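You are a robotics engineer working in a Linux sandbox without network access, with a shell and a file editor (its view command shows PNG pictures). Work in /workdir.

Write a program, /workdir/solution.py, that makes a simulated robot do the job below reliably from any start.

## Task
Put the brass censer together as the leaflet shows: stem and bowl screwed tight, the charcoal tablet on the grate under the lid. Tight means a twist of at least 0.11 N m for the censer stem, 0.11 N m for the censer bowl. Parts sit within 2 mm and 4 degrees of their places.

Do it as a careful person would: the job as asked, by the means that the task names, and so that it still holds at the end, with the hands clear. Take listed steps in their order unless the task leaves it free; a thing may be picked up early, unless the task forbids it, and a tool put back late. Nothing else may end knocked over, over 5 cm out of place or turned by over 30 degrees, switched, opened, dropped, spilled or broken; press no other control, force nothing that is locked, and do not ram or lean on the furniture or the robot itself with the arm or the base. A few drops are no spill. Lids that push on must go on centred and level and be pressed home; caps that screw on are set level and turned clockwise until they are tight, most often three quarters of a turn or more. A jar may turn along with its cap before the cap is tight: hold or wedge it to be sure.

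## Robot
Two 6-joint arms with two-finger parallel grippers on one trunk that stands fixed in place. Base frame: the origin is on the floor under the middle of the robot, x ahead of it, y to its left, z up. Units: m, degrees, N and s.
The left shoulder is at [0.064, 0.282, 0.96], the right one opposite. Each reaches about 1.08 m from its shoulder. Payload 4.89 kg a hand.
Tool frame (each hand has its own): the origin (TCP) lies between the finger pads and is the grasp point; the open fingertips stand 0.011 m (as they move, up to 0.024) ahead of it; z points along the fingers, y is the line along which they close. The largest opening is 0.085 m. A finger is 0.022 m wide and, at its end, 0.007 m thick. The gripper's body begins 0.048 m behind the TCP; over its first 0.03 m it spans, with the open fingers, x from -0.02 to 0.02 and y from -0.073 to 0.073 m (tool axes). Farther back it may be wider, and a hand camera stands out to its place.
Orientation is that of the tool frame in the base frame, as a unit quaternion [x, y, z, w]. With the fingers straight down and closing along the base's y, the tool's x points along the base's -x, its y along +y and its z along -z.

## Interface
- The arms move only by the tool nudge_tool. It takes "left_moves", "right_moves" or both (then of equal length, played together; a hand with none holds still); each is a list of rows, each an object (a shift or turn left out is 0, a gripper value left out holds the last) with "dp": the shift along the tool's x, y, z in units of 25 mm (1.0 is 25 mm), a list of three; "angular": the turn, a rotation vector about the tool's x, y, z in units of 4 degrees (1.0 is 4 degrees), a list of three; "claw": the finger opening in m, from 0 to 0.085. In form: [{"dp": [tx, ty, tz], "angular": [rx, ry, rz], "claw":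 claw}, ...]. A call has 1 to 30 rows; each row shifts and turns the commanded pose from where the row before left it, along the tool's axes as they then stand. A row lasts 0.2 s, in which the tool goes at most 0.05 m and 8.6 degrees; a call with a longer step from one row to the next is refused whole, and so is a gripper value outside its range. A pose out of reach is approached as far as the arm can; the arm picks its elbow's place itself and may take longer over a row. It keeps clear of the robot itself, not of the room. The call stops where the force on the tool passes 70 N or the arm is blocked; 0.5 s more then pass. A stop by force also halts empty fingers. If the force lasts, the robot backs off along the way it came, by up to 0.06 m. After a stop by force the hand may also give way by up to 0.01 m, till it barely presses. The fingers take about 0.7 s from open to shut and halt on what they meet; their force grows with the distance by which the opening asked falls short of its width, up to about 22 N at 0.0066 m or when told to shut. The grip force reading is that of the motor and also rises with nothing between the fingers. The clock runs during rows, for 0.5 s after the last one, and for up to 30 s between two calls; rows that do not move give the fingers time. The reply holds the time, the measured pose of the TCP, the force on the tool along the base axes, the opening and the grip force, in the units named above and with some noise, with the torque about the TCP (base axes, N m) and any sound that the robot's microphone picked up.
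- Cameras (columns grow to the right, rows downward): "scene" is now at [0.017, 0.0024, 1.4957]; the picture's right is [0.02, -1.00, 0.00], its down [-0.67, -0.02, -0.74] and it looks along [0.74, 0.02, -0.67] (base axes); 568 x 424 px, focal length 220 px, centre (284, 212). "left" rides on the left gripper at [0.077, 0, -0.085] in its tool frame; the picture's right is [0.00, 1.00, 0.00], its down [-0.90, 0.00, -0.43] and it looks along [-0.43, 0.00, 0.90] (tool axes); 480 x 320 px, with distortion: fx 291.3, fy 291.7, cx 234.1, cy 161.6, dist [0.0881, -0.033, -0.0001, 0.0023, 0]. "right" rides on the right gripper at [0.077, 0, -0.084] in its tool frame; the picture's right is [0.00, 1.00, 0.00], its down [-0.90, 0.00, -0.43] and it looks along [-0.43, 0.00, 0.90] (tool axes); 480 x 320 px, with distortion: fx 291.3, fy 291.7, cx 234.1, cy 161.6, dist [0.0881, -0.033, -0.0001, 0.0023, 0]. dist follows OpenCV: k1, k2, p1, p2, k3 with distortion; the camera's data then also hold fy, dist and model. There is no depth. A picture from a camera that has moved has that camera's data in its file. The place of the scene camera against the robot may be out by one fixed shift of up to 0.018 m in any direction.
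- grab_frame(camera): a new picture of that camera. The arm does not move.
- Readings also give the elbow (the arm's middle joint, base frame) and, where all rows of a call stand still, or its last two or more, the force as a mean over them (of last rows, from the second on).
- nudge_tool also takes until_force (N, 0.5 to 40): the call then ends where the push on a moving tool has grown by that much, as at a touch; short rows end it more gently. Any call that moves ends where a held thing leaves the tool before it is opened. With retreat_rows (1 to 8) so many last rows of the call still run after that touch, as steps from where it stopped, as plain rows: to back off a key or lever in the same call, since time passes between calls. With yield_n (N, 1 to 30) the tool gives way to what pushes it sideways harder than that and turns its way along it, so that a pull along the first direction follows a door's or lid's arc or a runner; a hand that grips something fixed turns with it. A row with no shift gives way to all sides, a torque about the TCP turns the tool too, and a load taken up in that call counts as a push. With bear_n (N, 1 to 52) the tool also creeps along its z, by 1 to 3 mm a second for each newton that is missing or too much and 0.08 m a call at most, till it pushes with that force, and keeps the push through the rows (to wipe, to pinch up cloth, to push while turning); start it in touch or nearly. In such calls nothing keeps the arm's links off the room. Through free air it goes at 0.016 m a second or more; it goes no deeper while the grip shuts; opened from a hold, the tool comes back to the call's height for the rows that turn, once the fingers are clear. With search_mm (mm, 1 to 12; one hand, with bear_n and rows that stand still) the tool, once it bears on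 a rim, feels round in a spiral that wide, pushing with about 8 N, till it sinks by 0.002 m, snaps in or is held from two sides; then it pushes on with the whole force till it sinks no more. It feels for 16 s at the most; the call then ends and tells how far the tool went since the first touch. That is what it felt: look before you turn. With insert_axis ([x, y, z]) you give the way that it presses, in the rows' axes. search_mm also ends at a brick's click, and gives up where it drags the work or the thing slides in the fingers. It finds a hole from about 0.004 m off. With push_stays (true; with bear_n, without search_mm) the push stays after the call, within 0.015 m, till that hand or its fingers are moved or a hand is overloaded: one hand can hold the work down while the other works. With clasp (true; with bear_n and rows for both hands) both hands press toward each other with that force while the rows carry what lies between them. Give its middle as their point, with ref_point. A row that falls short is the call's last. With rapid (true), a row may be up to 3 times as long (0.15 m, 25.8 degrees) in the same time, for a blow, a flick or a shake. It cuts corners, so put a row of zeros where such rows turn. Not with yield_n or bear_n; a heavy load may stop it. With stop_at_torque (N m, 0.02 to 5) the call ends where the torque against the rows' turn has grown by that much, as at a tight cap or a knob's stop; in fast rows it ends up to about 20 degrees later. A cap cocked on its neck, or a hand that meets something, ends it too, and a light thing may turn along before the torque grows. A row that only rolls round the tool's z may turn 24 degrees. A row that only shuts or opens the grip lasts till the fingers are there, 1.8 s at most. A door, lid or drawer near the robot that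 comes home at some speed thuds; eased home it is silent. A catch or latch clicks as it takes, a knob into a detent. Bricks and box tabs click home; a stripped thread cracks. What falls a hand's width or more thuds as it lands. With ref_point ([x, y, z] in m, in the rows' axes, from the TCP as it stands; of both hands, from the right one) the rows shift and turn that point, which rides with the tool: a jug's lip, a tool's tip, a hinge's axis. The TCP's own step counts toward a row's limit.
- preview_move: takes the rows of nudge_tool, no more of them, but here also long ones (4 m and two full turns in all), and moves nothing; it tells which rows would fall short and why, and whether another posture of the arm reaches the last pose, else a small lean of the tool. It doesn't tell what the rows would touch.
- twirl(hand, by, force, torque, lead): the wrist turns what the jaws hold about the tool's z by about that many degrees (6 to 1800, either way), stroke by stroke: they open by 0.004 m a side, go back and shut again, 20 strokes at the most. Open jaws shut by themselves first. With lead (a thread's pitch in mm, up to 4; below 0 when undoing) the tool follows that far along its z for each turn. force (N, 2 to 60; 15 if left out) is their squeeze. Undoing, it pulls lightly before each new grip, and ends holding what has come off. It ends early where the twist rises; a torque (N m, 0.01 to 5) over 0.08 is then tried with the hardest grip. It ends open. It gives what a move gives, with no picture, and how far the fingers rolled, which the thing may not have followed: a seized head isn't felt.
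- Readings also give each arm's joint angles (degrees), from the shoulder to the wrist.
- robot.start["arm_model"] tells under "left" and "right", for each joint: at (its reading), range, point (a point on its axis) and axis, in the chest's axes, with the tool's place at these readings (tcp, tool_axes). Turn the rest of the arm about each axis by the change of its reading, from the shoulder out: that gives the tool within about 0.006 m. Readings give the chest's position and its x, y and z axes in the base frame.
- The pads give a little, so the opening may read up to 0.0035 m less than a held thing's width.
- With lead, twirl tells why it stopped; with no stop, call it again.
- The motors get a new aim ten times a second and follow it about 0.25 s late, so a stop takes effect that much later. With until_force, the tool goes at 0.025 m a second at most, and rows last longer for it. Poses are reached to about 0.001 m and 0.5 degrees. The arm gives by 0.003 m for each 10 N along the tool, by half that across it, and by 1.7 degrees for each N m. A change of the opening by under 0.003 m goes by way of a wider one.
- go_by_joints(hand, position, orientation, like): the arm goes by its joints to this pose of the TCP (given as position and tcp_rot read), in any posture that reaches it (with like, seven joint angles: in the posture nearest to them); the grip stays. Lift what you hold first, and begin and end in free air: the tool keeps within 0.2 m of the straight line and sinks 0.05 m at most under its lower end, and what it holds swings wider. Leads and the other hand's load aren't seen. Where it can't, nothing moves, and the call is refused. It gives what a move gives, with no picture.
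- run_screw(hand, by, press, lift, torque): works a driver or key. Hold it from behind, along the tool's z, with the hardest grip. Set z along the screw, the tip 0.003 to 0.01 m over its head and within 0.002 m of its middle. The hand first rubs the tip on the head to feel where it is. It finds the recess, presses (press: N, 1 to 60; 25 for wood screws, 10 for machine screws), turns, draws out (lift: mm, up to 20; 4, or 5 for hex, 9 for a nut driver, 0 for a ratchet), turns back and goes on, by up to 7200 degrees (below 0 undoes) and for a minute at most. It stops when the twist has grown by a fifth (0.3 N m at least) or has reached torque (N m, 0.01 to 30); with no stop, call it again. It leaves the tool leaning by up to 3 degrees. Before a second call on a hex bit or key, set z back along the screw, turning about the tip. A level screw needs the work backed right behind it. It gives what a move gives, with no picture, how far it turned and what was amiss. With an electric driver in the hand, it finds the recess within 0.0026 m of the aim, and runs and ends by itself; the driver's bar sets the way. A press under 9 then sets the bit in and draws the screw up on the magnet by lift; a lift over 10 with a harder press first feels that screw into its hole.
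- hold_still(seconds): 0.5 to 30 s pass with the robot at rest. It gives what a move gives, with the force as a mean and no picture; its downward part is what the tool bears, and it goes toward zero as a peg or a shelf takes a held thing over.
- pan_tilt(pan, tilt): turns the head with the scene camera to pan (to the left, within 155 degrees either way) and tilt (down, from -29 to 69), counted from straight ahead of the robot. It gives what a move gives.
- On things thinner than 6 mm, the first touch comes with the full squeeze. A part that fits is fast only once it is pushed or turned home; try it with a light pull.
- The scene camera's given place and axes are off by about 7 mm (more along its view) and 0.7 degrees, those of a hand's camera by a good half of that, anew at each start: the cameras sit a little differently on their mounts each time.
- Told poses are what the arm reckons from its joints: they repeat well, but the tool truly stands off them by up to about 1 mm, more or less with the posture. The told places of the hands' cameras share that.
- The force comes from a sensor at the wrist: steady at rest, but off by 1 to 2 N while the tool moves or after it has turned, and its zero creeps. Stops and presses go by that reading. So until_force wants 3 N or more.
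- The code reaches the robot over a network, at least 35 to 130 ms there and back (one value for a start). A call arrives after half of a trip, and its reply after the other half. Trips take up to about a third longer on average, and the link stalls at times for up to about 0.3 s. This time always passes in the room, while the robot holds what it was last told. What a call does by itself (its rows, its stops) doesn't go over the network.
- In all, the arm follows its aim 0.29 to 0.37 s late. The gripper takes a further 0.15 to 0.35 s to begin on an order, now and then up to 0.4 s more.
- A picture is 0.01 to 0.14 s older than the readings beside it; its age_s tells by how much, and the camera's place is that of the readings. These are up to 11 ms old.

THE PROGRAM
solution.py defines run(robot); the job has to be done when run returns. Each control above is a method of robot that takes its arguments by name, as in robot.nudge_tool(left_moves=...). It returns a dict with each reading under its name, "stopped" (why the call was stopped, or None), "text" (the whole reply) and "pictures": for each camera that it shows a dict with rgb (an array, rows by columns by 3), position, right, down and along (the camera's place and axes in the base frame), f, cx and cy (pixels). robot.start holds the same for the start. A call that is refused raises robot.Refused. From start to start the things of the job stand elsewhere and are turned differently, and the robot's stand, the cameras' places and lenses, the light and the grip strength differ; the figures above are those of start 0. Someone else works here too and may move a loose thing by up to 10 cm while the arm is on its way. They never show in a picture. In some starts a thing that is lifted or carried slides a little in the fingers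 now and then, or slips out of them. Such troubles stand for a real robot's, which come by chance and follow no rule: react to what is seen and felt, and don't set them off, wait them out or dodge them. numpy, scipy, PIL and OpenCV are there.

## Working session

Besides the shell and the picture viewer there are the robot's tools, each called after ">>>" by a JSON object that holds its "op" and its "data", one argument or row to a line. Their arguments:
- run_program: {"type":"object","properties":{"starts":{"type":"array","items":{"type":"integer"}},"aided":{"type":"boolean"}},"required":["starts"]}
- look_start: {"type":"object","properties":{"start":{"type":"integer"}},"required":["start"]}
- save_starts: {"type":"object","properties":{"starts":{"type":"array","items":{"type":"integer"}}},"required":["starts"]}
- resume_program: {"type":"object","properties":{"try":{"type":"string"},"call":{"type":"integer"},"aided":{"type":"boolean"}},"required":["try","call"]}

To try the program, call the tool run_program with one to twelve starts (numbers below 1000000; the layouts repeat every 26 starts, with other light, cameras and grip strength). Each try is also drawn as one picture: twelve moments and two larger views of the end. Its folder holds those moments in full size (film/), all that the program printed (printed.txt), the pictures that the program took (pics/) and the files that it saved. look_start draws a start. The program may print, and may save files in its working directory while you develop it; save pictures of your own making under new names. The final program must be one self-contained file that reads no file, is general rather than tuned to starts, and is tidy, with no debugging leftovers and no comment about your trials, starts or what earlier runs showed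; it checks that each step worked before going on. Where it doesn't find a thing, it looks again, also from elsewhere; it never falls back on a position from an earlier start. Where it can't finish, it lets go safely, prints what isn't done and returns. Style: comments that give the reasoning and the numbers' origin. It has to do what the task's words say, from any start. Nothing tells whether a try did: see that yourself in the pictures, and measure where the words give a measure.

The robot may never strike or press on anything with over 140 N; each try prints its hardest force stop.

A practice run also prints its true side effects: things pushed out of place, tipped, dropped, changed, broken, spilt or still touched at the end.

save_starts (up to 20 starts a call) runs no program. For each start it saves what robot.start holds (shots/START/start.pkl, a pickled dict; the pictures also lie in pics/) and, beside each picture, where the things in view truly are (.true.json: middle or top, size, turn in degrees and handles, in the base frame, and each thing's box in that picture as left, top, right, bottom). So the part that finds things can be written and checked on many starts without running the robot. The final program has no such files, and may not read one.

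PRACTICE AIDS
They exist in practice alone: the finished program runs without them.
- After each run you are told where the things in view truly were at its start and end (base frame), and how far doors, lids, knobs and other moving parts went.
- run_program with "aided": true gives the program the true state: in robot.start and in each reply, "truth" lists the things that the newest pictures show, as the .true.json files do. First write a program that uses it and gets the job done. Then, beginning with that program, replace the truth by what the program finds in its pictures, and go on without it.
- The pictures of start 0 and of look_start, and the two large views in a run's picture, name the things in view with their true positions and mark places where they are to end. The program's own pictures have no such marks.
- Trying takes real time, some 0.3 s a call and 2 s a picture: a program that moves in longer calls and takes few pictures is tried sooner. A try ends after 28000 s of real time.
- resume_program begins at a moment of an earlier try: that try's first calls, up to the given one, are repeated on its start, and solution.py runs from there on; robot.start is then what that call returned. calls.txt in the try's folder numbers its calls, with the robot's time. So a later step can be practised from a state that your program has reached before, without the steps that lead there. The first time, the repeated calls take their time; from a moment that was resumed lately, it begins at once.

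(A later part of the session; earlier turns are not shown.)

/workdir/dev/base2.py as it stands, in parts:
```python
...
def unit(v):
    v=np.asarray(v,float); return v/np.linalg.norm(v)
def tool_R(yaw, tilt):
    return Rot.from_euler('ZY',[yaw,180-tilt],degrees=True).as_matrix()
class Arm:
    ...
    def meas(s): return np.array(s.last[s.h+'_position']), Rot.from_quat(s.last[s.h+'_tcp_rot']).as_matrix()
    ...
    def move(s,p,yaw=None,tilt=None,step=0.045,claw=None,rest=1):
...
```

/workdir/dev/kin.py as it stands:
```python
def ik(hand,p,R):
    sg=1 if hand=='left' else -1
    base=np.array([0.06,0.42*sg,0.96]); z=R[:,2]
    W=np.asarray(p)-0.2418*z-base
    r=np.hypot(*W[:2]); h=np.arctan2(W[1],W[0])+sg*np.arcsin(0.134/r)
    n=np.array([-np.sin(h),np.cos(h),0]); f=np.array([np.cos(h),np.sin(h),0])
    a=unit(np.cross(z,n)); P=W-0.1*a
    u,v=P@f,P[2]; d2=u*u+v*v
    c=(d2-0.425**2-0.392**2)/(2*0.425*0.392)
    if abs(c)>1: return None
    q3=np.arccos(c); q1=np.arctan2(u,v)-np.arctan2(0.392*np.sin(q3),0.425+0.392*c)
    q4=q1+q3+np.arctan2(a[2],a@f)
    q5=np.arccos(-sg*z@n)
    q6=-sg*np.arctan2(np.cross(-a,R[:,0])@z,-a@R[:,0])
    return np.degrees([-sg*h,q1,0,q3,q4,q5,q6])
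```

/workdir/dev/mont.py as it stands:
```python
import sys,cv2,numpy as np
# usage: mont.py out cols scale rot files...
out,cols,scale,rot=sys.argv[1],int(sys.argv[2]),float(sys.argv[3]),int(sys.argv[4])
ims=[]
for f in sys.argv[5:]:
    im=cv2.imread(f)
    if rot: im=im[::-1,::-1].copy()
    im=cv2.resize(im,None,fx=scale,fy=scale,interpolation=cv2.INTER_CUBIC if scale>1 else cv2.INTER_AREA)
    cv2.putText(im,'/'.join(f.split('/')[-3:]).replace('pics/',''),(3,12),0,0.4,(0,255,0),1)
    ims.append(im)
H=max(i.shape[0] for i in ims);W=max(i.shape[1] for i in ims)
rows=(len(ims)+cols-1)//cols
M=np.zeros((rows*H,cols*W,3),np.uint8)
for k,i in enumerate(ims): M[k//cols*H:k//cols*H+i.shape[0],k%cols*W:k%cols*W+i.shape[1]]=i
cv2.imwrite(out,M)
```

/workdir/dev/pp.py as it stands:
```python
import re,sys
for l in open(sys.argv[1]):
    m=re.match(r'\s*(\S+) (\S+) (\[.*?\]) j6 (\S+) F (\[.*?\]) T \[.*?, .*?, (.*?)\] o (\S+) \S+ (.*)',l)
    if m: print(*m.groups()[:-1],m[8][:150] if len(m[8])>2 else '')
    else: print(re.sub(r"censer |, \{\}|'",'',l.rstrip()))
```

```bash
cd /workdir; python3 dev/pp.py runs/015_start17/printed.txt | head -64; tail -1 runs/015_start17/calls.txt; python3 dev/mont.py pics/m.png 4 1 0 $(ls runs/015_start17/pics/*.png | tail -n 16)
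```

```text
   truth [(grate, [0.829, 0.142, 0.75], -126.0, 0, [0.74, 0.76])]
grip 390.0 [0.8296, 0.1414, 0.7673] 10.0 [0.9, 3.4, -2.5] -0.04 0.0573 
   truth [(foot, [0.623, -0.061, 0.752], -170.0, 0, [0.74, 0.765]), (bowl, [0.623, -0.061, 0.811], 19.0, 0, [0.793, 0.829]), (grate, [0.621, -0.06, 0.889], -126.0, 0, [0.879, 0.899])]
   truth [(foot, [0.623, -0.061, 0.752], -170.0, 0, [0.74, 0.765]), (bowl, [0.623, -0.061, 0.811], 19.0, 0, [0.793, 0.829]), (grate, [0.621, -0.06, 0.84], -126.0, 0, [0.83, 0.85])]
down 397.4 [0.6223, -0.06, 0.8564] 30.1 [1.3, 3.2, -2.6] -0.04 0.0573 
down 398.7 [0.6223, -0.06, 0.8564] 30.1 [1.2, 3.0, -2.6] -0.03 0.0573 
down 400.0 [0.6227, -0.0601, 0.8548] 30.1 [1.5, 2.6, -1.7] -0.03 0.0573 
down 401.3 [0.6227, -0.0603, 0.8545] 30.1 [1.7, 1.8, -1.1] -0.04 0.0573 
down 402.6 [0.6224, -0.0604, 0.853] 30.1 [2.0, 2.9, -1.4] -0.05 0.0573 
down 403.9 [0.6228, -0.0605, 0.8519] 30.1 [0.8, 2.9, -2.7] -0.04 0.0573 
down 405.2 [0.6228, -0.0606, 0.851] 30.1 [1.2, 3.5, -2.8] -0.04 0.0573 
down 406.5 [0.623, -0.0606, 0.8505] 30.1 [1.5, 3.5, -1.0] -0.03 0.0573 
down 407.8 [0.6226, -0.0606, 0.8505] 30.1 [3.2, 3.3, 0.5] -0.03 0.0573 
down 409.1 [0.6228, -0.0606, 0.8501] 30.1 [1.6, 3.5, 2.7] -0.04 0.0573 
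down 410.4 [0.6226, -0.0606, 0.8501] 30.1 [3.0, 3.9, 3.6] -0.04 0.0573 
down 411.7 [0.6229, -0.0608, 0.8501] 30.1 [0.8, 3.9, 5.9] -0.04 0.0573 
down 413.0 [0.6227, -0.0608, 0.8501] 30.1 [1.9, 4.5, 8.0] -0.04 0.0573 
down 414.3 [0.623, -0.0606, 0.85] 30.0 [-0.1, 2.9, 9.7] -0.03 0.0573 
down 415.6 [0.6229, -0.0608, 0.85] 30.1 [1.3, 4.0, 12.0] -0.05 0.0573 
down 416.9 [0.6228, -0.0605, 0.85] 30.1 [1.1, 2.8, 13.8] -0.04 0.0573 
   truth [(foot, [0.623, -0.061, 0.752], -170.0, 0, [0.74, 0.765]), (bowl, [0.623, -0.061, 0.811], 19.0, 0, [0.793, 0.829]), (grate, [0.622, -0.061, 0.833], -126.0, 0, [0.823, 0.843])]
up 418.3 [0.6228, -0.0608, 0.85] 30.1 [1.4, 4.2, 12.1] -0.04 0.0573 
up 419.6 [0.6227, -0.0608, 0.8501] 30.1 [2.3, 4.4, 8.0] -0.05 0.0573 
up 420.9 [0.623, -0.0605, 0.8501] 30.0 [0.9, 2.5, 5.9] -0.04 0.0573 
up 422.3 [0.623, -0.0608, 0.8501] 30.1 [1.1, 4.0, 2.4] -0.05 0.0573 
up 423.6 [0.6226, -0.0606, 0.8502] 30.1 [2.7, 3.2, -0.2] -0.03 0.0573 
up 424.9 [0.6228, -0.0607, 0.8502] 30.1 [1.6, 3.3, -2.6] -0.04 0.0573 
up 426.2 [0.623, -0.0609, 0.8524] 30.1 [0.7, 3.1, -3.7] -0.06 0.0573 
   truth [(foot, [0.623, -0.061, 0.752], -170.0, 0, [0.74, 0.765]), (bowl, [0.623, -0.061, 0.811], 19.0, 0, [0.793, 0.829]), (grate, [0.622, -0.061, 0.835], -126.0, 0, [0.825, 0.845])]
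down 429.4 [0.6231, -0.0611, 0.8501] 30.1 [-0.4, 5.0, 13.6] -0.04 0.0573 
   truth [(foot, [0.623, -0.061, 0.752], -170.0, 0, [0.74, 0.765]), (bowl, [0.623, -0.061, 0.811], 19.0, 0, [0.793, 0.829]), (grate, [0.622, -0.061, 0.833], -125.0, 0, [0.823, 0.843])]
   truth [(charcoal tablet, [0.732, 0.113, 0.747], 57.0, 0, [0.74, 0.755])]
grip 442.4 [0.7323, 0.1127, 0.7692] 14.1 [0.3, 3.7, -2.3] -0.03 0.0325 
   truth [(foot, [0.623, -0.061, 0.752], -170.0, 0, [0.74, 0.765]), (bowl, [0.623, -0.061, 0.811], 19.0, 0, [0.793, 0.829]), (charcoal tablet, [0.622, -0.061, 0.887], 57.0, 0, [0.88, 0.895])]
   truth [(foot, [0.623, -0.061, 0.752], -170.0, 0, [0.74, 0.765]), (bowl, [0.623, -0.061, 0.811], 19.0, 0, [0.793, 0.829]), (charcoal tablet, [0.622, -0.061, 0.849], 57.0, 1, [0.842, 0.857])]
down 449.2 [0.6224, -0.0602, 0.8694] 30.1 [0.4, 3.1, -2.3] -0.04 0.0325 
down 450.5 [0.6224, -0.0605, 0.8688] 30.1 [0.1, 3.1, -1.5] -0.04 0.0325 
down 451.8 [0.6223, -0.0606, 0.8688] 30.1 [0.1, 3.1, 0.0] -0.04 0.0325 
down 453.1 [0.6224, -0.0606, 0.8687] 30.1 [0.0, 3.7, 1.9] -0.04 0.0325 
down 454.4 [0.6224, -0.0607, 0.8687] 30.1 [-0.5, 3.7, 4.2] -0.04 0.0325 
   truth [(foot, [0.623, -0.061, 0.752], -170.0, 0, [0.74, 0.765]), (bowl, [0.623, -0.061, 0.811], 19.0, 0, [0.793, 0.829]), (charcoal tablet, [0.622, -0.061, 0.847], 57.0, 0, [0.84, 0.855])]
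   truth [(foot, [0.623, -0.061, 0.752], -170.0, 0, [0.74, 0.765]), (bowl, [0.623, -0.061, 0.811], 19.0, 0, [0.793, 0.829]), (charcoal tablet, [0.622, -0.061, 0.848], 57.0, 0, [0.84, 0.855])]
   truth [(pierced lid, [0.833, -0.026, 0.767], 27.0, 0, [0.74, 0.795])]
grip 466.2 [0.8329, -0.0265, 0.7682] 21.4 [0.4, 2.6, -1.8] -0.04 0.0583 
   truth [(foot, [0.623, -0.061, 0.752], -170.0, 0, [0.74, 0.765]), (bowl, [0.623, -0.061, 0.811], 19.0, 0, [0.793, 0.829]), (pierced lid, [0.623, -0.06, 0.907], 27.0, 0, [0.88, 0.935])]
   truth [(foot, [0.623, -0.061, 0.752], -170.0, 0, [0.74, 0.765]), (bowl, [0.623, -0.061, 0.811], 19.0, 0, [0.793, 0.829]), (pierced lid, [0.623, -0.061, 0.873], 27.0, 0, [0.845, 0.9])]
down 473.0 [0.6226, -0.0611, 0.8724] 30.1 [0.9, 3.3, -2.5] -0.03 0.0583 
down 474.3 [0.6226, -0.061, 0.872] 30.1 [0.9, 3.5, -2.5] -0.03 0.0583 
down 475.6 [0.6228, -0.0609, 0.8705] 30.1 [1.2, 3.4, -3.0] -0.03 0.0583 
down 476.9 [0.6229, -0.0609, 0.8693] 30.1 [0.7, 3.3, -3.0] -0.04 0.0583 
down 478.2 [0.6229, -0.0609, 0.8689] 30.1 [0.6, 3.5, -2.7] -0.04 0.0583 
down 479.5 [0.6227, -0.0608, 0.8675] 30.1 [0.5, 3.4, -2.7] -0.04 0.0583 
down 480.8 [0.6231, -0.0608, 0.8663] 30.1 [0.7, 3.1, -2.8] -0.03 0.0583 
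down 482.1 [0.6228, -0.061, 0.8656] 30.1 [0.9, 3.2, -1.6] -0.04 0.0583 
down 483.4 [0.6229, -0.061, 0.8655] 30.1 [0.9, 2.9, 0.9] -0.04 0.0583 
down 484.8 [0.6229, -0.061, 0.8655] 30.1 [0.3, 3.3, 3.1] -0.04 0.0583 
down 486.1 [0.623, -0.0611, 0.8655] 30.1 [0.3, 4.0, 5.0] -0.04 0.0583 
down 487.4 [0.6231, -0.0611, 0.8654] 30.1 [0.0, 3.9, 7.4] -0.04 0.0583 
down 488.7 [0.6232, -0.0612, 0.8654] 30.1 [-0.5, 4.2, 9.5] -0.04 0.0583 
down 490.0 [0.6232, -0.0612, 0.8654] 30.1 [-0.7, 4.2, 9.3] -0.04 0.0583 
down 491.3 [0.6233, -0.0613, 0.8654] 30.1 [-0.8, 4.8, 11.2] -0.06 0.0583 
down 492.6 [0.6235, -0.0616, 0.8652] 30.1 [-1.7, 4.7, 13.0] -0.05 0.0583 
down 493.9 [0.6233, -0.0617, 0.8651] 30.1 [-0.1, 4.9, 14.3] -0.06 0.0583 
   truth [(foot, [0.623, -0.061, 0.752], -170.0, 0, [0.74, 0.765]), (bowl, [0.623, -0.061, 0.811], 19.0, 0, [0.793, 0.829]), (pierced lid, [0.623, -0.061, 0.864], 27.0, 0, [0.837, 0.892])]
333 515.3 s grab_frame
```

View /workdir/pics/m.png

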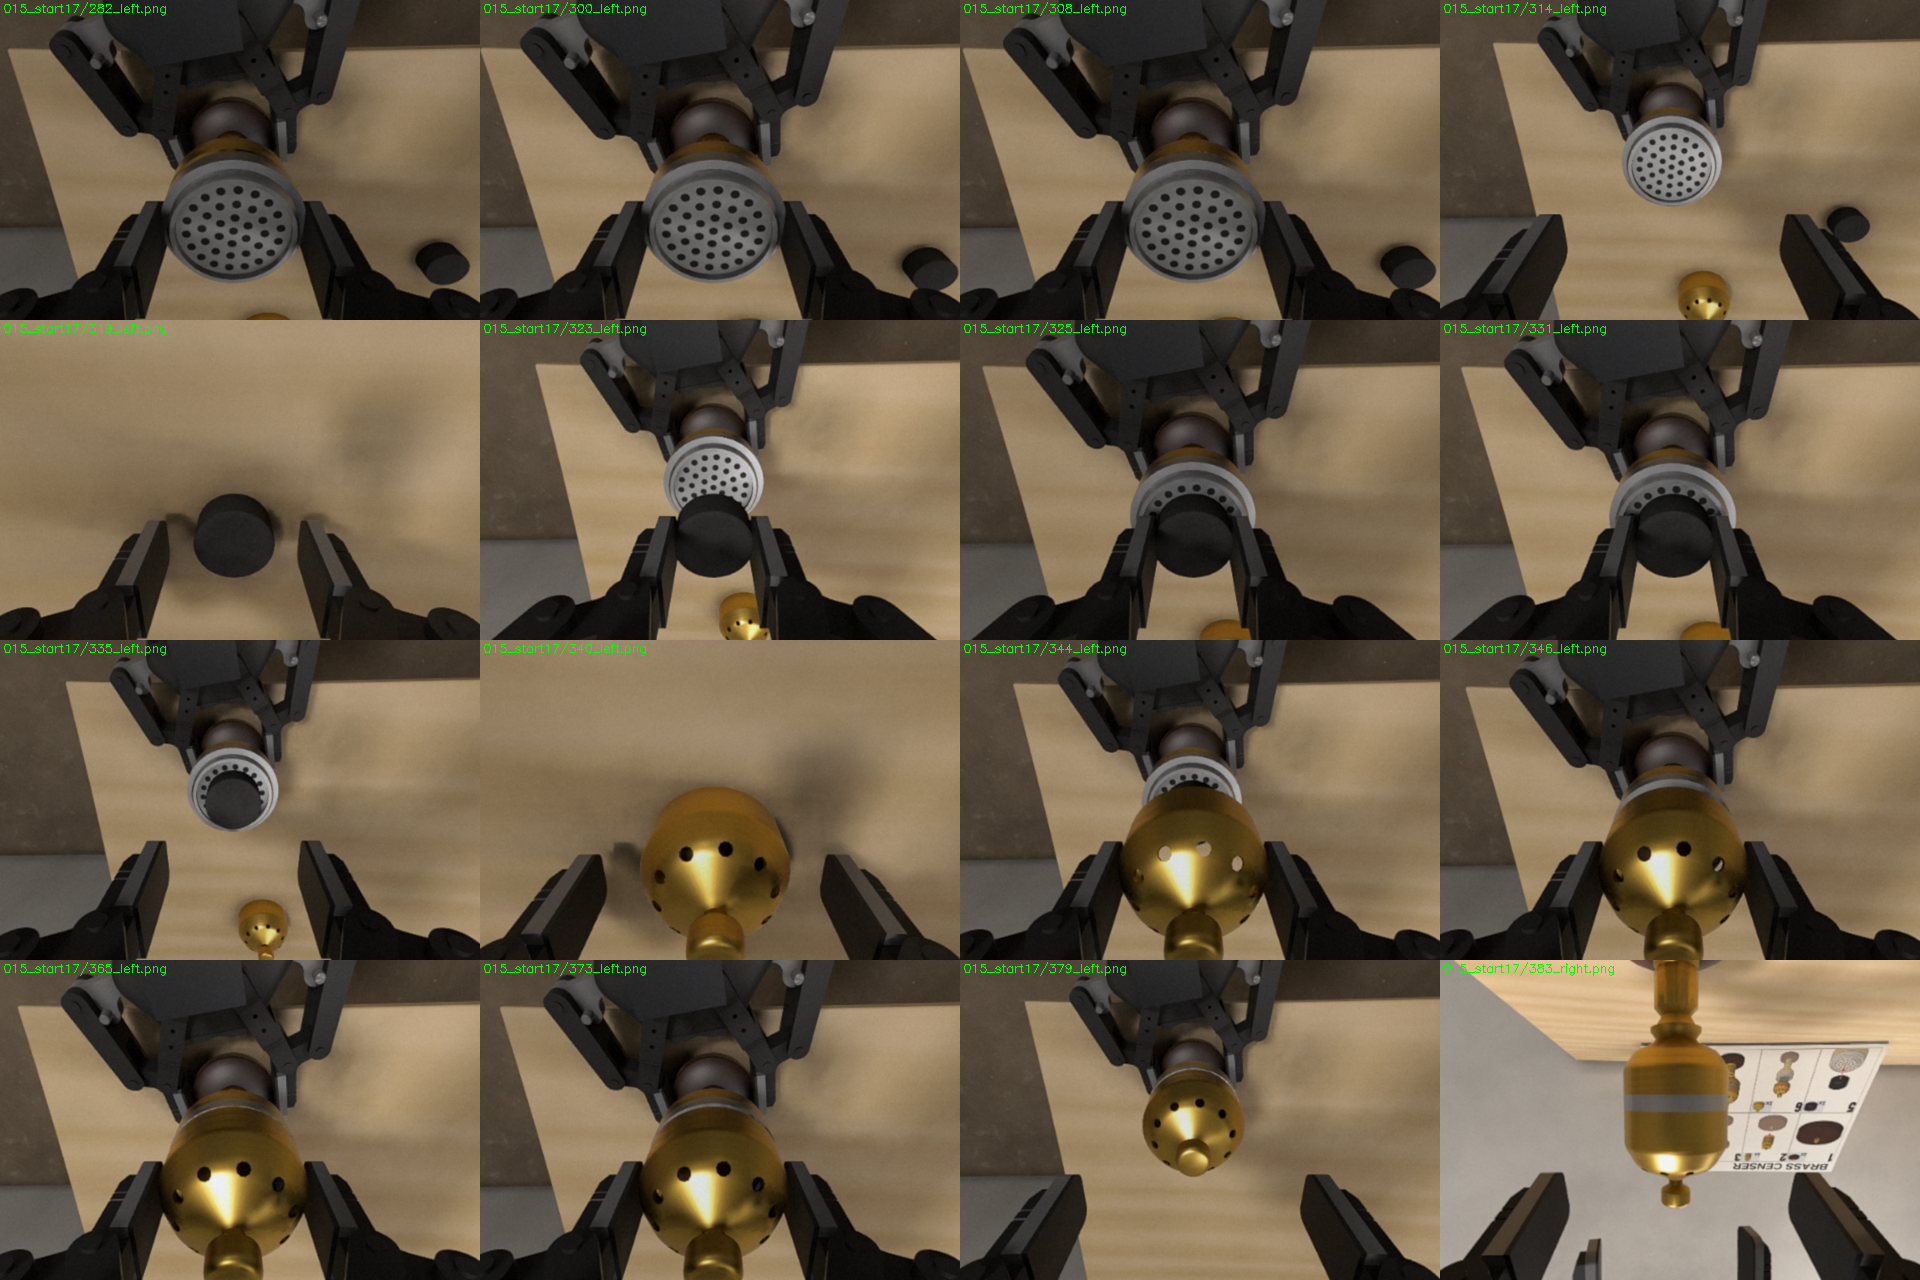

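```bash
cd /workdir; cat > dev/e12.py <<'EOF'
GZ={'censer foot':0.024,'censer stem':0.030,'censer bowl':0.04,'censer grate':0.027,'charcoal tablet':0.029,'pierced lid':0.028}
def run(robot):
    A={h:Arm(robot,h) for h in('left','right')}; D=[]; T={t['name']:t for t in robot.start['truth']}
    def shot(a,tag):
        r=robot.grab_frame(camera=a.h); c=r['pictures'][a.h]
        T.update({t['name']:t for t in r['truth']})
        D.append(dict(c,hand=a.h,tag=tag,tcp=a.meas(),truth=dict(T),seen=[t['name'] for t in r['truth']]))
    def ok(h,p,y,t):
        q=ik(h,p,tool_R(y,t)); return q is not None and q[3]>14
    try:
        A['right'].move([0.45,-0.45,1.05],0,0)
        for h,sg in(('left',1),('right',-1)):
            a=A[h]
            for x,t in((0.56,0),(0.76,0),(0.82,20)):
                a.move([x,0.17*sg,1.05],0,t,rest=2); shot(a,'survey')
            base=np.array([0.06,0.42*sg])
            names=sorted([n for n in GZ if n in T],key=lambda n:np.linalg.norm(T[n]['centre'][:2]-base))
            c=np.array(T[names[0]]['centre'][:2]); d=c-base; hd=np.degrees(np.arctan2(d[1],d[0]))+sg*10
            if np.linalg.norm(d)>0.87: c=base+unit(d)*0.87
            for dy,t,z in((0,35,0.86),(0,0,0.86),(110,0,0.86),(-110,0,0.86)):
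                a.move([*c,z],hd+dy,t,rest=2); shot(a,'cal')
            for n in names:
                c=np.array(T[n]['centre'][:2]); d=c-base; hd=np.degrees(np.arctan2(d[1],d[0]))+sg*10
                if c[1]*sg<0: continue
                for t in(0,15,30,45):
                    if ok(h,[*c,0.84],hd,t):
                        a.move([*c,0.84],hd,t,rest=2); shot(a,'hover '+n); break
            a.move([0.45,0.45*sg,1.05],0,0)
    finally:
        pickle.dump(D,open('data.pkl','wb'))
EOF
cat dev/base2.py dev/kin.py dev/e12.py > solution.py
```

```text
(no output)
```

>>> {"op": "run_program", "data": {
  "starts": [0,1,2,3,5,7,13,14,15,20,23,25],
  "aided": true
}}

```text
start 0: the program ran to its end; ended at 69 s after 43 calls; force stops 0; side effects: none; picture: runs/016_start0/film.png
truly, at the start (base frame, m): censer foot middle [0.91, 0.095, 0.752], turned 167.0 degrees; censer grate middle [0.793, 0.017, 0.75], turned 28.0 degrees; charcoal tablet middle [0.884, -0.119, 0.747], turned 178.0 degrees; pierced lid middle [0.8, 0.18, 0.767], turned -53.0 degrees; censer stem middle [0.727, -0.123, 0.761], turned 67.0 degrees; censer bowl middle [1.002, 0.046, 0.758], turned -97.0 degrees; long tape strip middle [0.805, 0.555, 0.827], its own corners [[0.806, 0.571, 0.845], [0.79, 0.562, 0.845], [0.803, 0.54, 0.809], [0.819, 0.549, 0.809]], 69% lying open; tape holder middle [0.836, 0.501, 0.791], turned -150.0 degrees
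truly, at the end (base frame, m): censer foot middle [0.91, 0.095, 0.752], turned 167.0 degrees; censer grate middle [0.793, 0.017, 0.75], turned 28.0 degrees; charcoal tablet middle [0.884, -0.119, 0.747], turned 178.0 degrees; pierced lid middle [0.719, 0.159, 0.767], turned -53.0 degrees; censer stem middle [0.727, -0.123, 0.761], turned 67.0 degrees; censer bowl middle [1.002, 0.046, 0.758], turned -97.0 degrees

start 1: the program ran to its end; ended at 70 s after 43 calls; force stops 0; side effects: none; picture: runs/016_start1/film.png
truly, at the start (base frame, m): censer foot middle [0.806, 0.158, 0.752], turned -50.0 degrees; censer grate middle [0.773, 0.015, 0.75], turned -82.0 degrees; charcoal tablet middle [0.959, 0.036, 0.747], turned 53.0 degrees; pierced lid middle [0.852, -0.138, 0.767], turned -26.0 degrees; censer stem middle [0.817, 0.245, 0.761], turned -61.0 degrees; censer bowl middle [0.871, 0.032, 0.758], turned -120.0 degrees; tape holder middle [0.886, 0.501, 0.791], turned -150.0 degrees
truly, at the end (base frame, m): censer foot middle [0.806, 0.158, 0.752], turned -50.0 degrees; censer grate middle [0.773, 0.015, 0.75], turned -82.0 degrees; charcoal tablet middle [0.959, 0.036, 0.747], turned 53.0 degrees; pierced lid middle [0.852, -0.138, 0.767], turned -26.0 degrees; censer stem middle [0.817, 0.245, 0.761], turned -61.0 degrees; censer bowl middle [0.871, 0.032, 0.758], turned -120.0 degrees

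start 2: the program ran to its end; ended at 67 s after 43 calls; force stops 0; side effects: none; picture: runs/016_start2/film.png
truly, at the start (base frame, m): censer foot middle [0.794, -0.045, 0.752], turned -99.0 degrees; censer grate middle [0.993, -0.019, 0.75], turned 24.0 degrees; charcoal tablet middle [0.864, 0.083, 0.747], turned 33.0 degrees; pierced lid middle [1.043, 0.151, 0.767], turned 90.0 degrees; censer stem middle [0.755, 0.135, 0.761], turned 163.0 degrees; censer bowl middle [0.917, 0.241, 0.758], turned 84.0 degrees; long tape strip middle [0.805, 0.605, 0.827], its own corners [[0.806, 0.621, 0.845], [0.79, 0.612, 0.845], [0.803, 0.59, 0.809], [0.819, 0.599, 0.809]], 69% lying open; tape holder middle [0.836, 0.551, 0.791], turned -150.0 degrees
truly, at the end (base frame, m): censer foot middle [0.794, -0.045, 0.752], turned -99.0 degrees; censer grate middle [0.993, -0.019, 0.75], turned 24.0 degrees; charcoal tablet middle [0.864, 0.083, 0.747], turned 33.0 degrees; pierced lid middle [1.043, 0.151, 0.767], turned 90.0 degrees; censer stem middle [0.755, 0.135, 0.761], turned 163.0 degrees; censer bowl middle [0.917, 0.241, 0.758], turned 84.0 degrees

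start 3: the program ran to its end; ended at 69 s after 43 calls; force stops 0; side effects: none; picture: runs/016_start3/film.png
truly, at the start (base frame, m): censer foot middle [0.89, -0.12, 0.752], turned 4.0 degrees; censer grate middle [0.798, -0.044, 0.75], turned 66.0 degrees; charcoal tablet middle [1.05, -0.067, 0.747], turned 76.0 degrees; pierced lid middle [0.745, 0.106, 0.767], turned 175.0 degrees; censer stem middle [0.961, 0.306, 0.761], turned -29.0 degrees; censer bowl middle [0.786, 0.297, 0.758], turned -141.0 degrees; long tape strip middle [0.805, 0.555, 0.827], its own corners [[0.806, 0.571, 0.845], [0.79, 0.562, 0.845], [0.803, 0.54, 0.809], [0.819, 0.549, 0.809]], 69% lying open; tape holder middle [0.836, 0.501, 0.791], turned -150.0 degrees
truly, at the end (base frame, m): censer foot middle [0.89, -0.12, 0.752], turned 4.0 degrees; censer grate middle [0.798, -0.044, 0.75], turned 66.0 degrees; charcoal tablet middle [1.05, -0.067, 0.747], turned 76.0 degrees; pierced lid middle [0.745, 0.106, 0.767], turned 175.0 degrees; censer stem middle [0.961, 0.306, 0.761], turned -29.0 degrees; censer bowl middle [0.786, 0.297, 0.758], turned -141.0 degrees

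start 5: the program ran to its end; ended at 70 s after 43 calls; force stops 0; side effects: none; picture: runs/016_start5/film.png
truly, at the start (base frame, m): censer foot middle [0.854, 0.084, 0.752], turned -18.0 degrees; censer grate middle [0.98, 0.074, 0.75], turned -118.0 degrees; charcoal tablet middle [0.87, 0.188, 0.747], turned 103.0 degrees; pierced lid middle [0.94, 0.25, 0.767], turned -102.0 degrees; censer stem middle [0.865, 0.007, 0.761], turned 102.0 degrees; censer bowl middle [0.949, -0.051, 0.758], turned 153.0 degrees; long tape strip middle [0.805, 0.605, 0.827], its own corners [[0.806, 0.621, 0.845], [0.79, 0.612, 0.845], [0.803, 0.59, 0.809], [0.819, 0.599, 0.809]], 69% lying open; tape holder middle [0.836, 0.551, 0.791], turned -150.0 degrees
truly, at the end (base frame, m): censer foot middle [0.854, 0.084, 0.752], turned -18.0 degrees; censer grate middle [0.98, 0.074, 0.75], turned -118.0 degrees; charcoal tablet middle [0.87, 0.188, 0.747], turned 103.0 degrees; pierced lid middle [0.94, 0.25, 0.767], turned -102.0 degrees; censer stem middle [0.865, 0.007, 0.761], turned 102.0 degrees; censer bowl middle [0.949, -0.051, 0.758], turned 153.0 degrees

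start 7: the program ran to its end; ended at 70 s after 43 calls; force stops 0; side effects: none; picture: runs/016_start7/film.png
truly, at the start (base frame, m): censer foot middle [0.795, 0.232, 0.752], turned -162.0 degrees; censer grate middle [0.956, 0.007, 0.75], turned -107.0 degrees; charcoal tablet middle [0.86, -0.18, 0.747], turned 85.0 degrees; pierced lid middle [0.848, -0.078, 0.767], turned 156.0 degrees; censer stem middle [0.776, -0.005, 0.761], turned -130.0 degrees; censer bowl middle [1.028, -0.14, 0.758], turned -174.0 degrees; long tape strip middle [0.805, 0.505, 0.827], its own corners [[0.806, 0.521, 0.845], [0.79, 0.512, 0.845], [0.803, 0.49, 0.809], [0.819, 0.499, 0.809]], 69% lying open; tape holder middle [0.836, 0.451, 0.791], turned -150.0 degrees; cellophane sheet middle [0.8, 0.7, 0.74], its own corners [[0.725, 0.795, 0.74], [0.725, 0.605, 0.74], [0.875, 0.605, 0.74], [0.875, 0.795, 0.74]], 100% lying open
truly, at the end (base frame, m): censer foot middle [0.795, 0.232, 0.752], turned -162.0 degrees; censer grate middle [0.956, 0.007, 0.75], turned -107.0 degrees; charcoal tablet middle [0.86, -0.18, 0.747], turned 85.0 degrees; pierced lid middle [0.793, -0.103, 0.767], turned 155.0 degrees; censer stem middle [0.776, -0.005, 0.761], turned -130.0 degrees; censer bowl middle [1.028, -0.14, 0.758], turned -174.0 degrees

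start 13: the program ran to its end; ended at 70 s after 43 calls; force stops 0; side effects: none; picture: runs/016_start13/film.png
truly, at the start (base frame, m): censer foot middle [0.885, -0.183, 0.752], turned -2.0 degrees; censer grate middle [0.827, -0.068, 0.75], turned -62.0 degrees; charcoal tablet middle [0.806, -0.248, 0.747], turned 13.0 degrees; pierced lid middle [0.931, -0.042, 0.767], turned 76.0 degrees; censer stem middle [0.709, -0.202, 0.761], turned -158.0 degrees; censer bowl middle [0.701, -0.067, 0.758], turned -162.0 degrees; tape holder middle [0.786, 0.401, 0.791], turned -150.0 degrees; long tape strip middle [0.754, 0.456, 0.827], its own corners [[0.756, 0.471, 0.845], [0.74, 0.462, 0.845], [0.753, 0.44, 0.809], [0.769, 0.449, 0.809]], 69% lying open
truly, at the end (base frame, m): censer foot middle [0.885, -0.183, 0.752], turned -2.0 degrees; censer grate middle [0.827, -0.068, 0.75], turned -62.0 degrees; charcoal tablet middle [0.806, -0.248, 0.747], turned 13.0 degrees; pierced lid middle [0.931, -0.042, 0.767], turned 76.0 degrees; censer stem middle [0.709, -0.202, 0.761], turned -158.0 degrees; censer bowl middle [0.701, -0.067, 0.758], turned -162.0 degrees; long tape strip middle [0.754, 0.456, 0.827], its own corners [[0.756, 0.471, 0.845], [0.74, 0.462, 0.845], [0.753, 0.44, 0.809], [0.769, 0.449, 0.809]], 69% lying open; tape holder middle [0.786, 0.401, 0.791], turned -150.0 degrees

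start 14: the program ran to its end; ended at 70 s after 43 calls; force stops 0; side effects: none; picture: runs/016_start14/film.png
truly, at the start (base frame, m): censer foot middle [0.766, -0.037, 0.752], turned 35.0 degrees; censer grate middle [0.805, 0.168, 0.75], turned -168.0 degrees; charcoal tablet middle [0.623, -0.129, 0.747], turned 7.0 degrees; pierced lid middle [0.778, -0.192, 0.767], turned -97.0 degrees; censer stem middle [0.895, -0.102, 0.761], turned -37.0 degrees; censer bowl middle [0.643, -0.027, 0.758], turned 51.0 degrees; tape holder middle [0.736, 0.451, 0.791], turned -150.0 degrees; long tape strip middle [0.705, 0.505, 0.827], its own corners [[0.706, 0.521, 0.845], [0.69, 0.512, 0.845], [0.703, 0.49, 0.809], [0.719, 0.499, 0.809]], 69% lying open
truly, at the end (base frame, m): censer foot middle [0.766, -0.037, 0.752], turned 35.0 degrees; censer grate middle [0.805, 0.168, 0.75], turned -168.0 degrees; charcoal tablet middle [0.623, -0.129, 0.747], turned 7.0 degrees; pierced lid middle [0.778, -0.192, 0.767], turned -97.0 degrees; censer stem middle [0.895, -0.102, 0.761], turned -37.0 degrees; censer bowl middle [0.643, -0.027, 0.758], turned 51.0 degrees; tape holder middle [0.736, 0.451, 0.791], turned -150.0 degrees

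start 15: the program ran to its end; ended at 72 s after 43 calls; force stops 0; side effects: none; picture: runs/016_start15/film.png
truly, at the start (base frame, m): censer foot middle [0.942, 0.323, 0.752], turned 161.0 degrees; censer grate middle [0.767, -0.131, 0.75], turned 48.0 degrees; charcoal tablet middle [0.895, 0.075, 0.747], turned -81.0 degrees; pierced lid middle [0.887, 0.175, 0.767], turned -156.0 degrees; censer stem middle [0.772, 0.072, 0.761], turned 174.0 degrees; censer bowl middle [0.77, 0.194, 0.758], turned 77.0 degrees; long tape strip middle [0.805, 0.555, 0.827], its own corners [[0.806, 0.571, 0.845], [0.79, 0.562, 0.845], [0.803, 0.54, 0.809], [0.819, 0.549, 0.809]], 69% lying open; tape holder middle [0.836, 0.501, 0.791], turned -150.0 degrees; cellophane sheet middle [0.8, 0.75, 0.74], its own corners [[0.725, 0.845, 0.74], [0.725, 0.655, 0.74], [0.875, 0.655, 0.74], [0.875, 0.845, 0.74]], 100% lying open
truly, at the end (base frame, m): censer foot middle [0.942, 0.323, 0.752], turned 161.0 degrees; censer grate middle [0.767, -0.131, 0.75], turned 48.0 degrees; charcoal tablet middle [0.895, 0.075, 0.747], turned -81.0 degrees; pierced lid middle [0.887, 0.175, 0.767], turned -156.0 degrees; censer stem middle [0.772, 0.072, 0.761], turned 174.0 degrees; censer bowl middle [0.77, 0.194, 0.758], turned 77.0 degrees; long tape strip middle [0.805, 0.555, 0.827], its own corners [[0.806, 0.571, 0.845], [0.79, 0.562, 0.845], [0.803, 0.54, 0.809], [0.819, 0.549, 0.809]], 69% lying open

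start 20: the program ran to its end; ended at 67 s after 43 calls; force stops 0; side effects: none; picture: runs/016_start20/film.png
truly, at the start (base frame, m): censer foot middle [0.738, -0.065, 0.752], turned 100.0 degrees; censer grate middle [0.847, 0.123, 0.75], turned 96.0 degrees; charcoal tablet middle [0.924, 0.133, 0.747], turned 172.0 degrees; pierced lid middle [0.633, -0.02, 0.767], turned -3.0 degrees; censer stem middle [0.781, 0.123, 0.761], turned -63.0 degrees; censer bowl middle [0.829, -0.057, 0.758], turned 156.0 degrees; long tape strip middle [0.705, 0.555, 0.827], its own corners [[0.706, 0.571, 0.845], [0.69, 0.562, 0.845], [0.703, 0.54, 0.809], [0.719, 0.549, 0.809]], 69% lying open; tape holder middle [0.736, 0.501, 0.791], turned -150.0 degrees
truly, at the end (base frame, m): censer foot middle [0.738, -0.065, 0.752], turned 100.0 degrees; censer grate middle [0.847, 0.123, 0.75], turned 96.0 degrees; charcoal tablet middle [0.924, 0.133, 0.747], turned 172.0 degrees; pierced lid middle [0.633, -0.02, 0.767], turned -3.0 degrees; censer stem middle [0.781, 0.123, 0.761], turned -63.0 degrees; censer bowl middle [0.829, -0.057, 0.758], turned 156.0 degrees; long tape strip middle [0.705, 0.555, 0.827], its own corners [[0.706, 0.571, 0.845], [0.69, 0.562, 0.845], [0.703, 0.54, 0.809], [0.719, 0.549, 0.809]], 69% lying open; tape holder middle [0.736, 0.501, 0.791], turned -150.0 degrees

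start 23: the program ran to its end; ended at 67 s after 43 calls; force stops 0; side effects: none; picture: runs/016_start23/film.png
truly, at the start (base frame, m): censer foot middle [0.802, 0.109, 0.752], turned -98.0 degrees; censer grate middle [0.904, 0.264, 0.75], turned 3.0 degrees; charcoal tablet middle [0.68, 0.186, 0.747], turned 158.0 degrees; pierced lid middle [0.726, 0.01, 0.767], turned 121.0 degrees; censer stem middle [0.901, 0.052, 0.761], turned 155.0 degrees; censer bowl middle [0.88, 0.39, 0.758], turned 165.0 degrees; long tape strip middle [0.755, 0.655, 0.827], its own corners [[0.756, 0.671, 0.845], [0.74, 0.662, 0.845], [0.753, 0.64, 0.809], [0.769, 0.649, 0.809]], 69% lying open; tape holder middle [0.786, 0.601, 0.791], turned -150.0 degrees
truly, at the end (base frame, m): censer foot middle [0.802, 0.109, 0.752], turned -98.0 degrees; censer grate middle [0.904, 0.264, 0.75], turned 3.0 degrees; charcoal tablet middle [0.68, 0.186, 0.747], turned 158.0 degrees; pierced lid middle [0.726, 0.01, 0.767], turned 121.0 degrees; censer stem middle [0.901, 0.052, 0.761], turned 155.0 degrees; censer bowl middle [0.88, 0.39, 0.758], turned 165.0 degrees

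start 25: the program ran to its end; ended at 65 s after 43 calls; force stops 0; side effects: none; picture: runs/016_start25/film.png
truly, at the start (base frame, m): censer foot middle [0.685, -0.022, 0.752], turned 58.0 degrees; censer grate middle [0.705, -0.126, 0.75], turned 4.0 degrees; charcoal tablet middle [0.831, -0.159, 0.747], turned 0.0 degrees; pierced lid middle [0.951, -0.174, 0.767], turned -135.0 degrees; censer stem middle [0.808, -0.031, 0.761], turned 3.0 degrees; censer bowl middle [0.925, -0.051, 0.758], turned 13.0 degrees; long tape strip middle [0.755, 0.455, 0.827], its own corners [[0.756, 0.471, 0.845], [0.74, 0.462, 0.845], [0.753, 0.44, 0.809], [0.769, 0.449, 0.809]], 69% lying open; tape holder middle [0.786, 0.401, 0.791], turned -150.0 degrees
truly, at the end (base frame, m): censer foot middle [0.685, -0.022, 0.752], turned 58.0 degrees; censer grate middle [0.705, -0.126, 0.75], turned 4.0 degrees; charcoal tablet middle [0.831, -0.159, 0.747], turned 0.0 degrees; pierced lid middle [0.951, -0.174, 0.767], turned -135.0 degrees; censer stem middle [0.808, -0.031, 0.761], turned 3.0 degrees; censer bowl middle [0.925, -0.051, 0.758], turned 13.0 degrees; tape holder middle [0.786, 0.401, 0.791], turned -150.0 degrees
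```

```bash
cd /workdir; ls runs; ls runs/*start25
```

```text
002_start1
004_start0
005_start17
006_start17
007_start17
008_start17
009_start17
010_start17
011_start17
012_start17
013_start17
014_start17
015_start17
016_start0
016_start1
016_start13
016_start14
016_start15
016_start2
016_start20
016_start23
016_start25
016_start3
016_start5
016_start7
calls.txt
data.pkl
film
film.png
pics
printed.txt
solution.py
```

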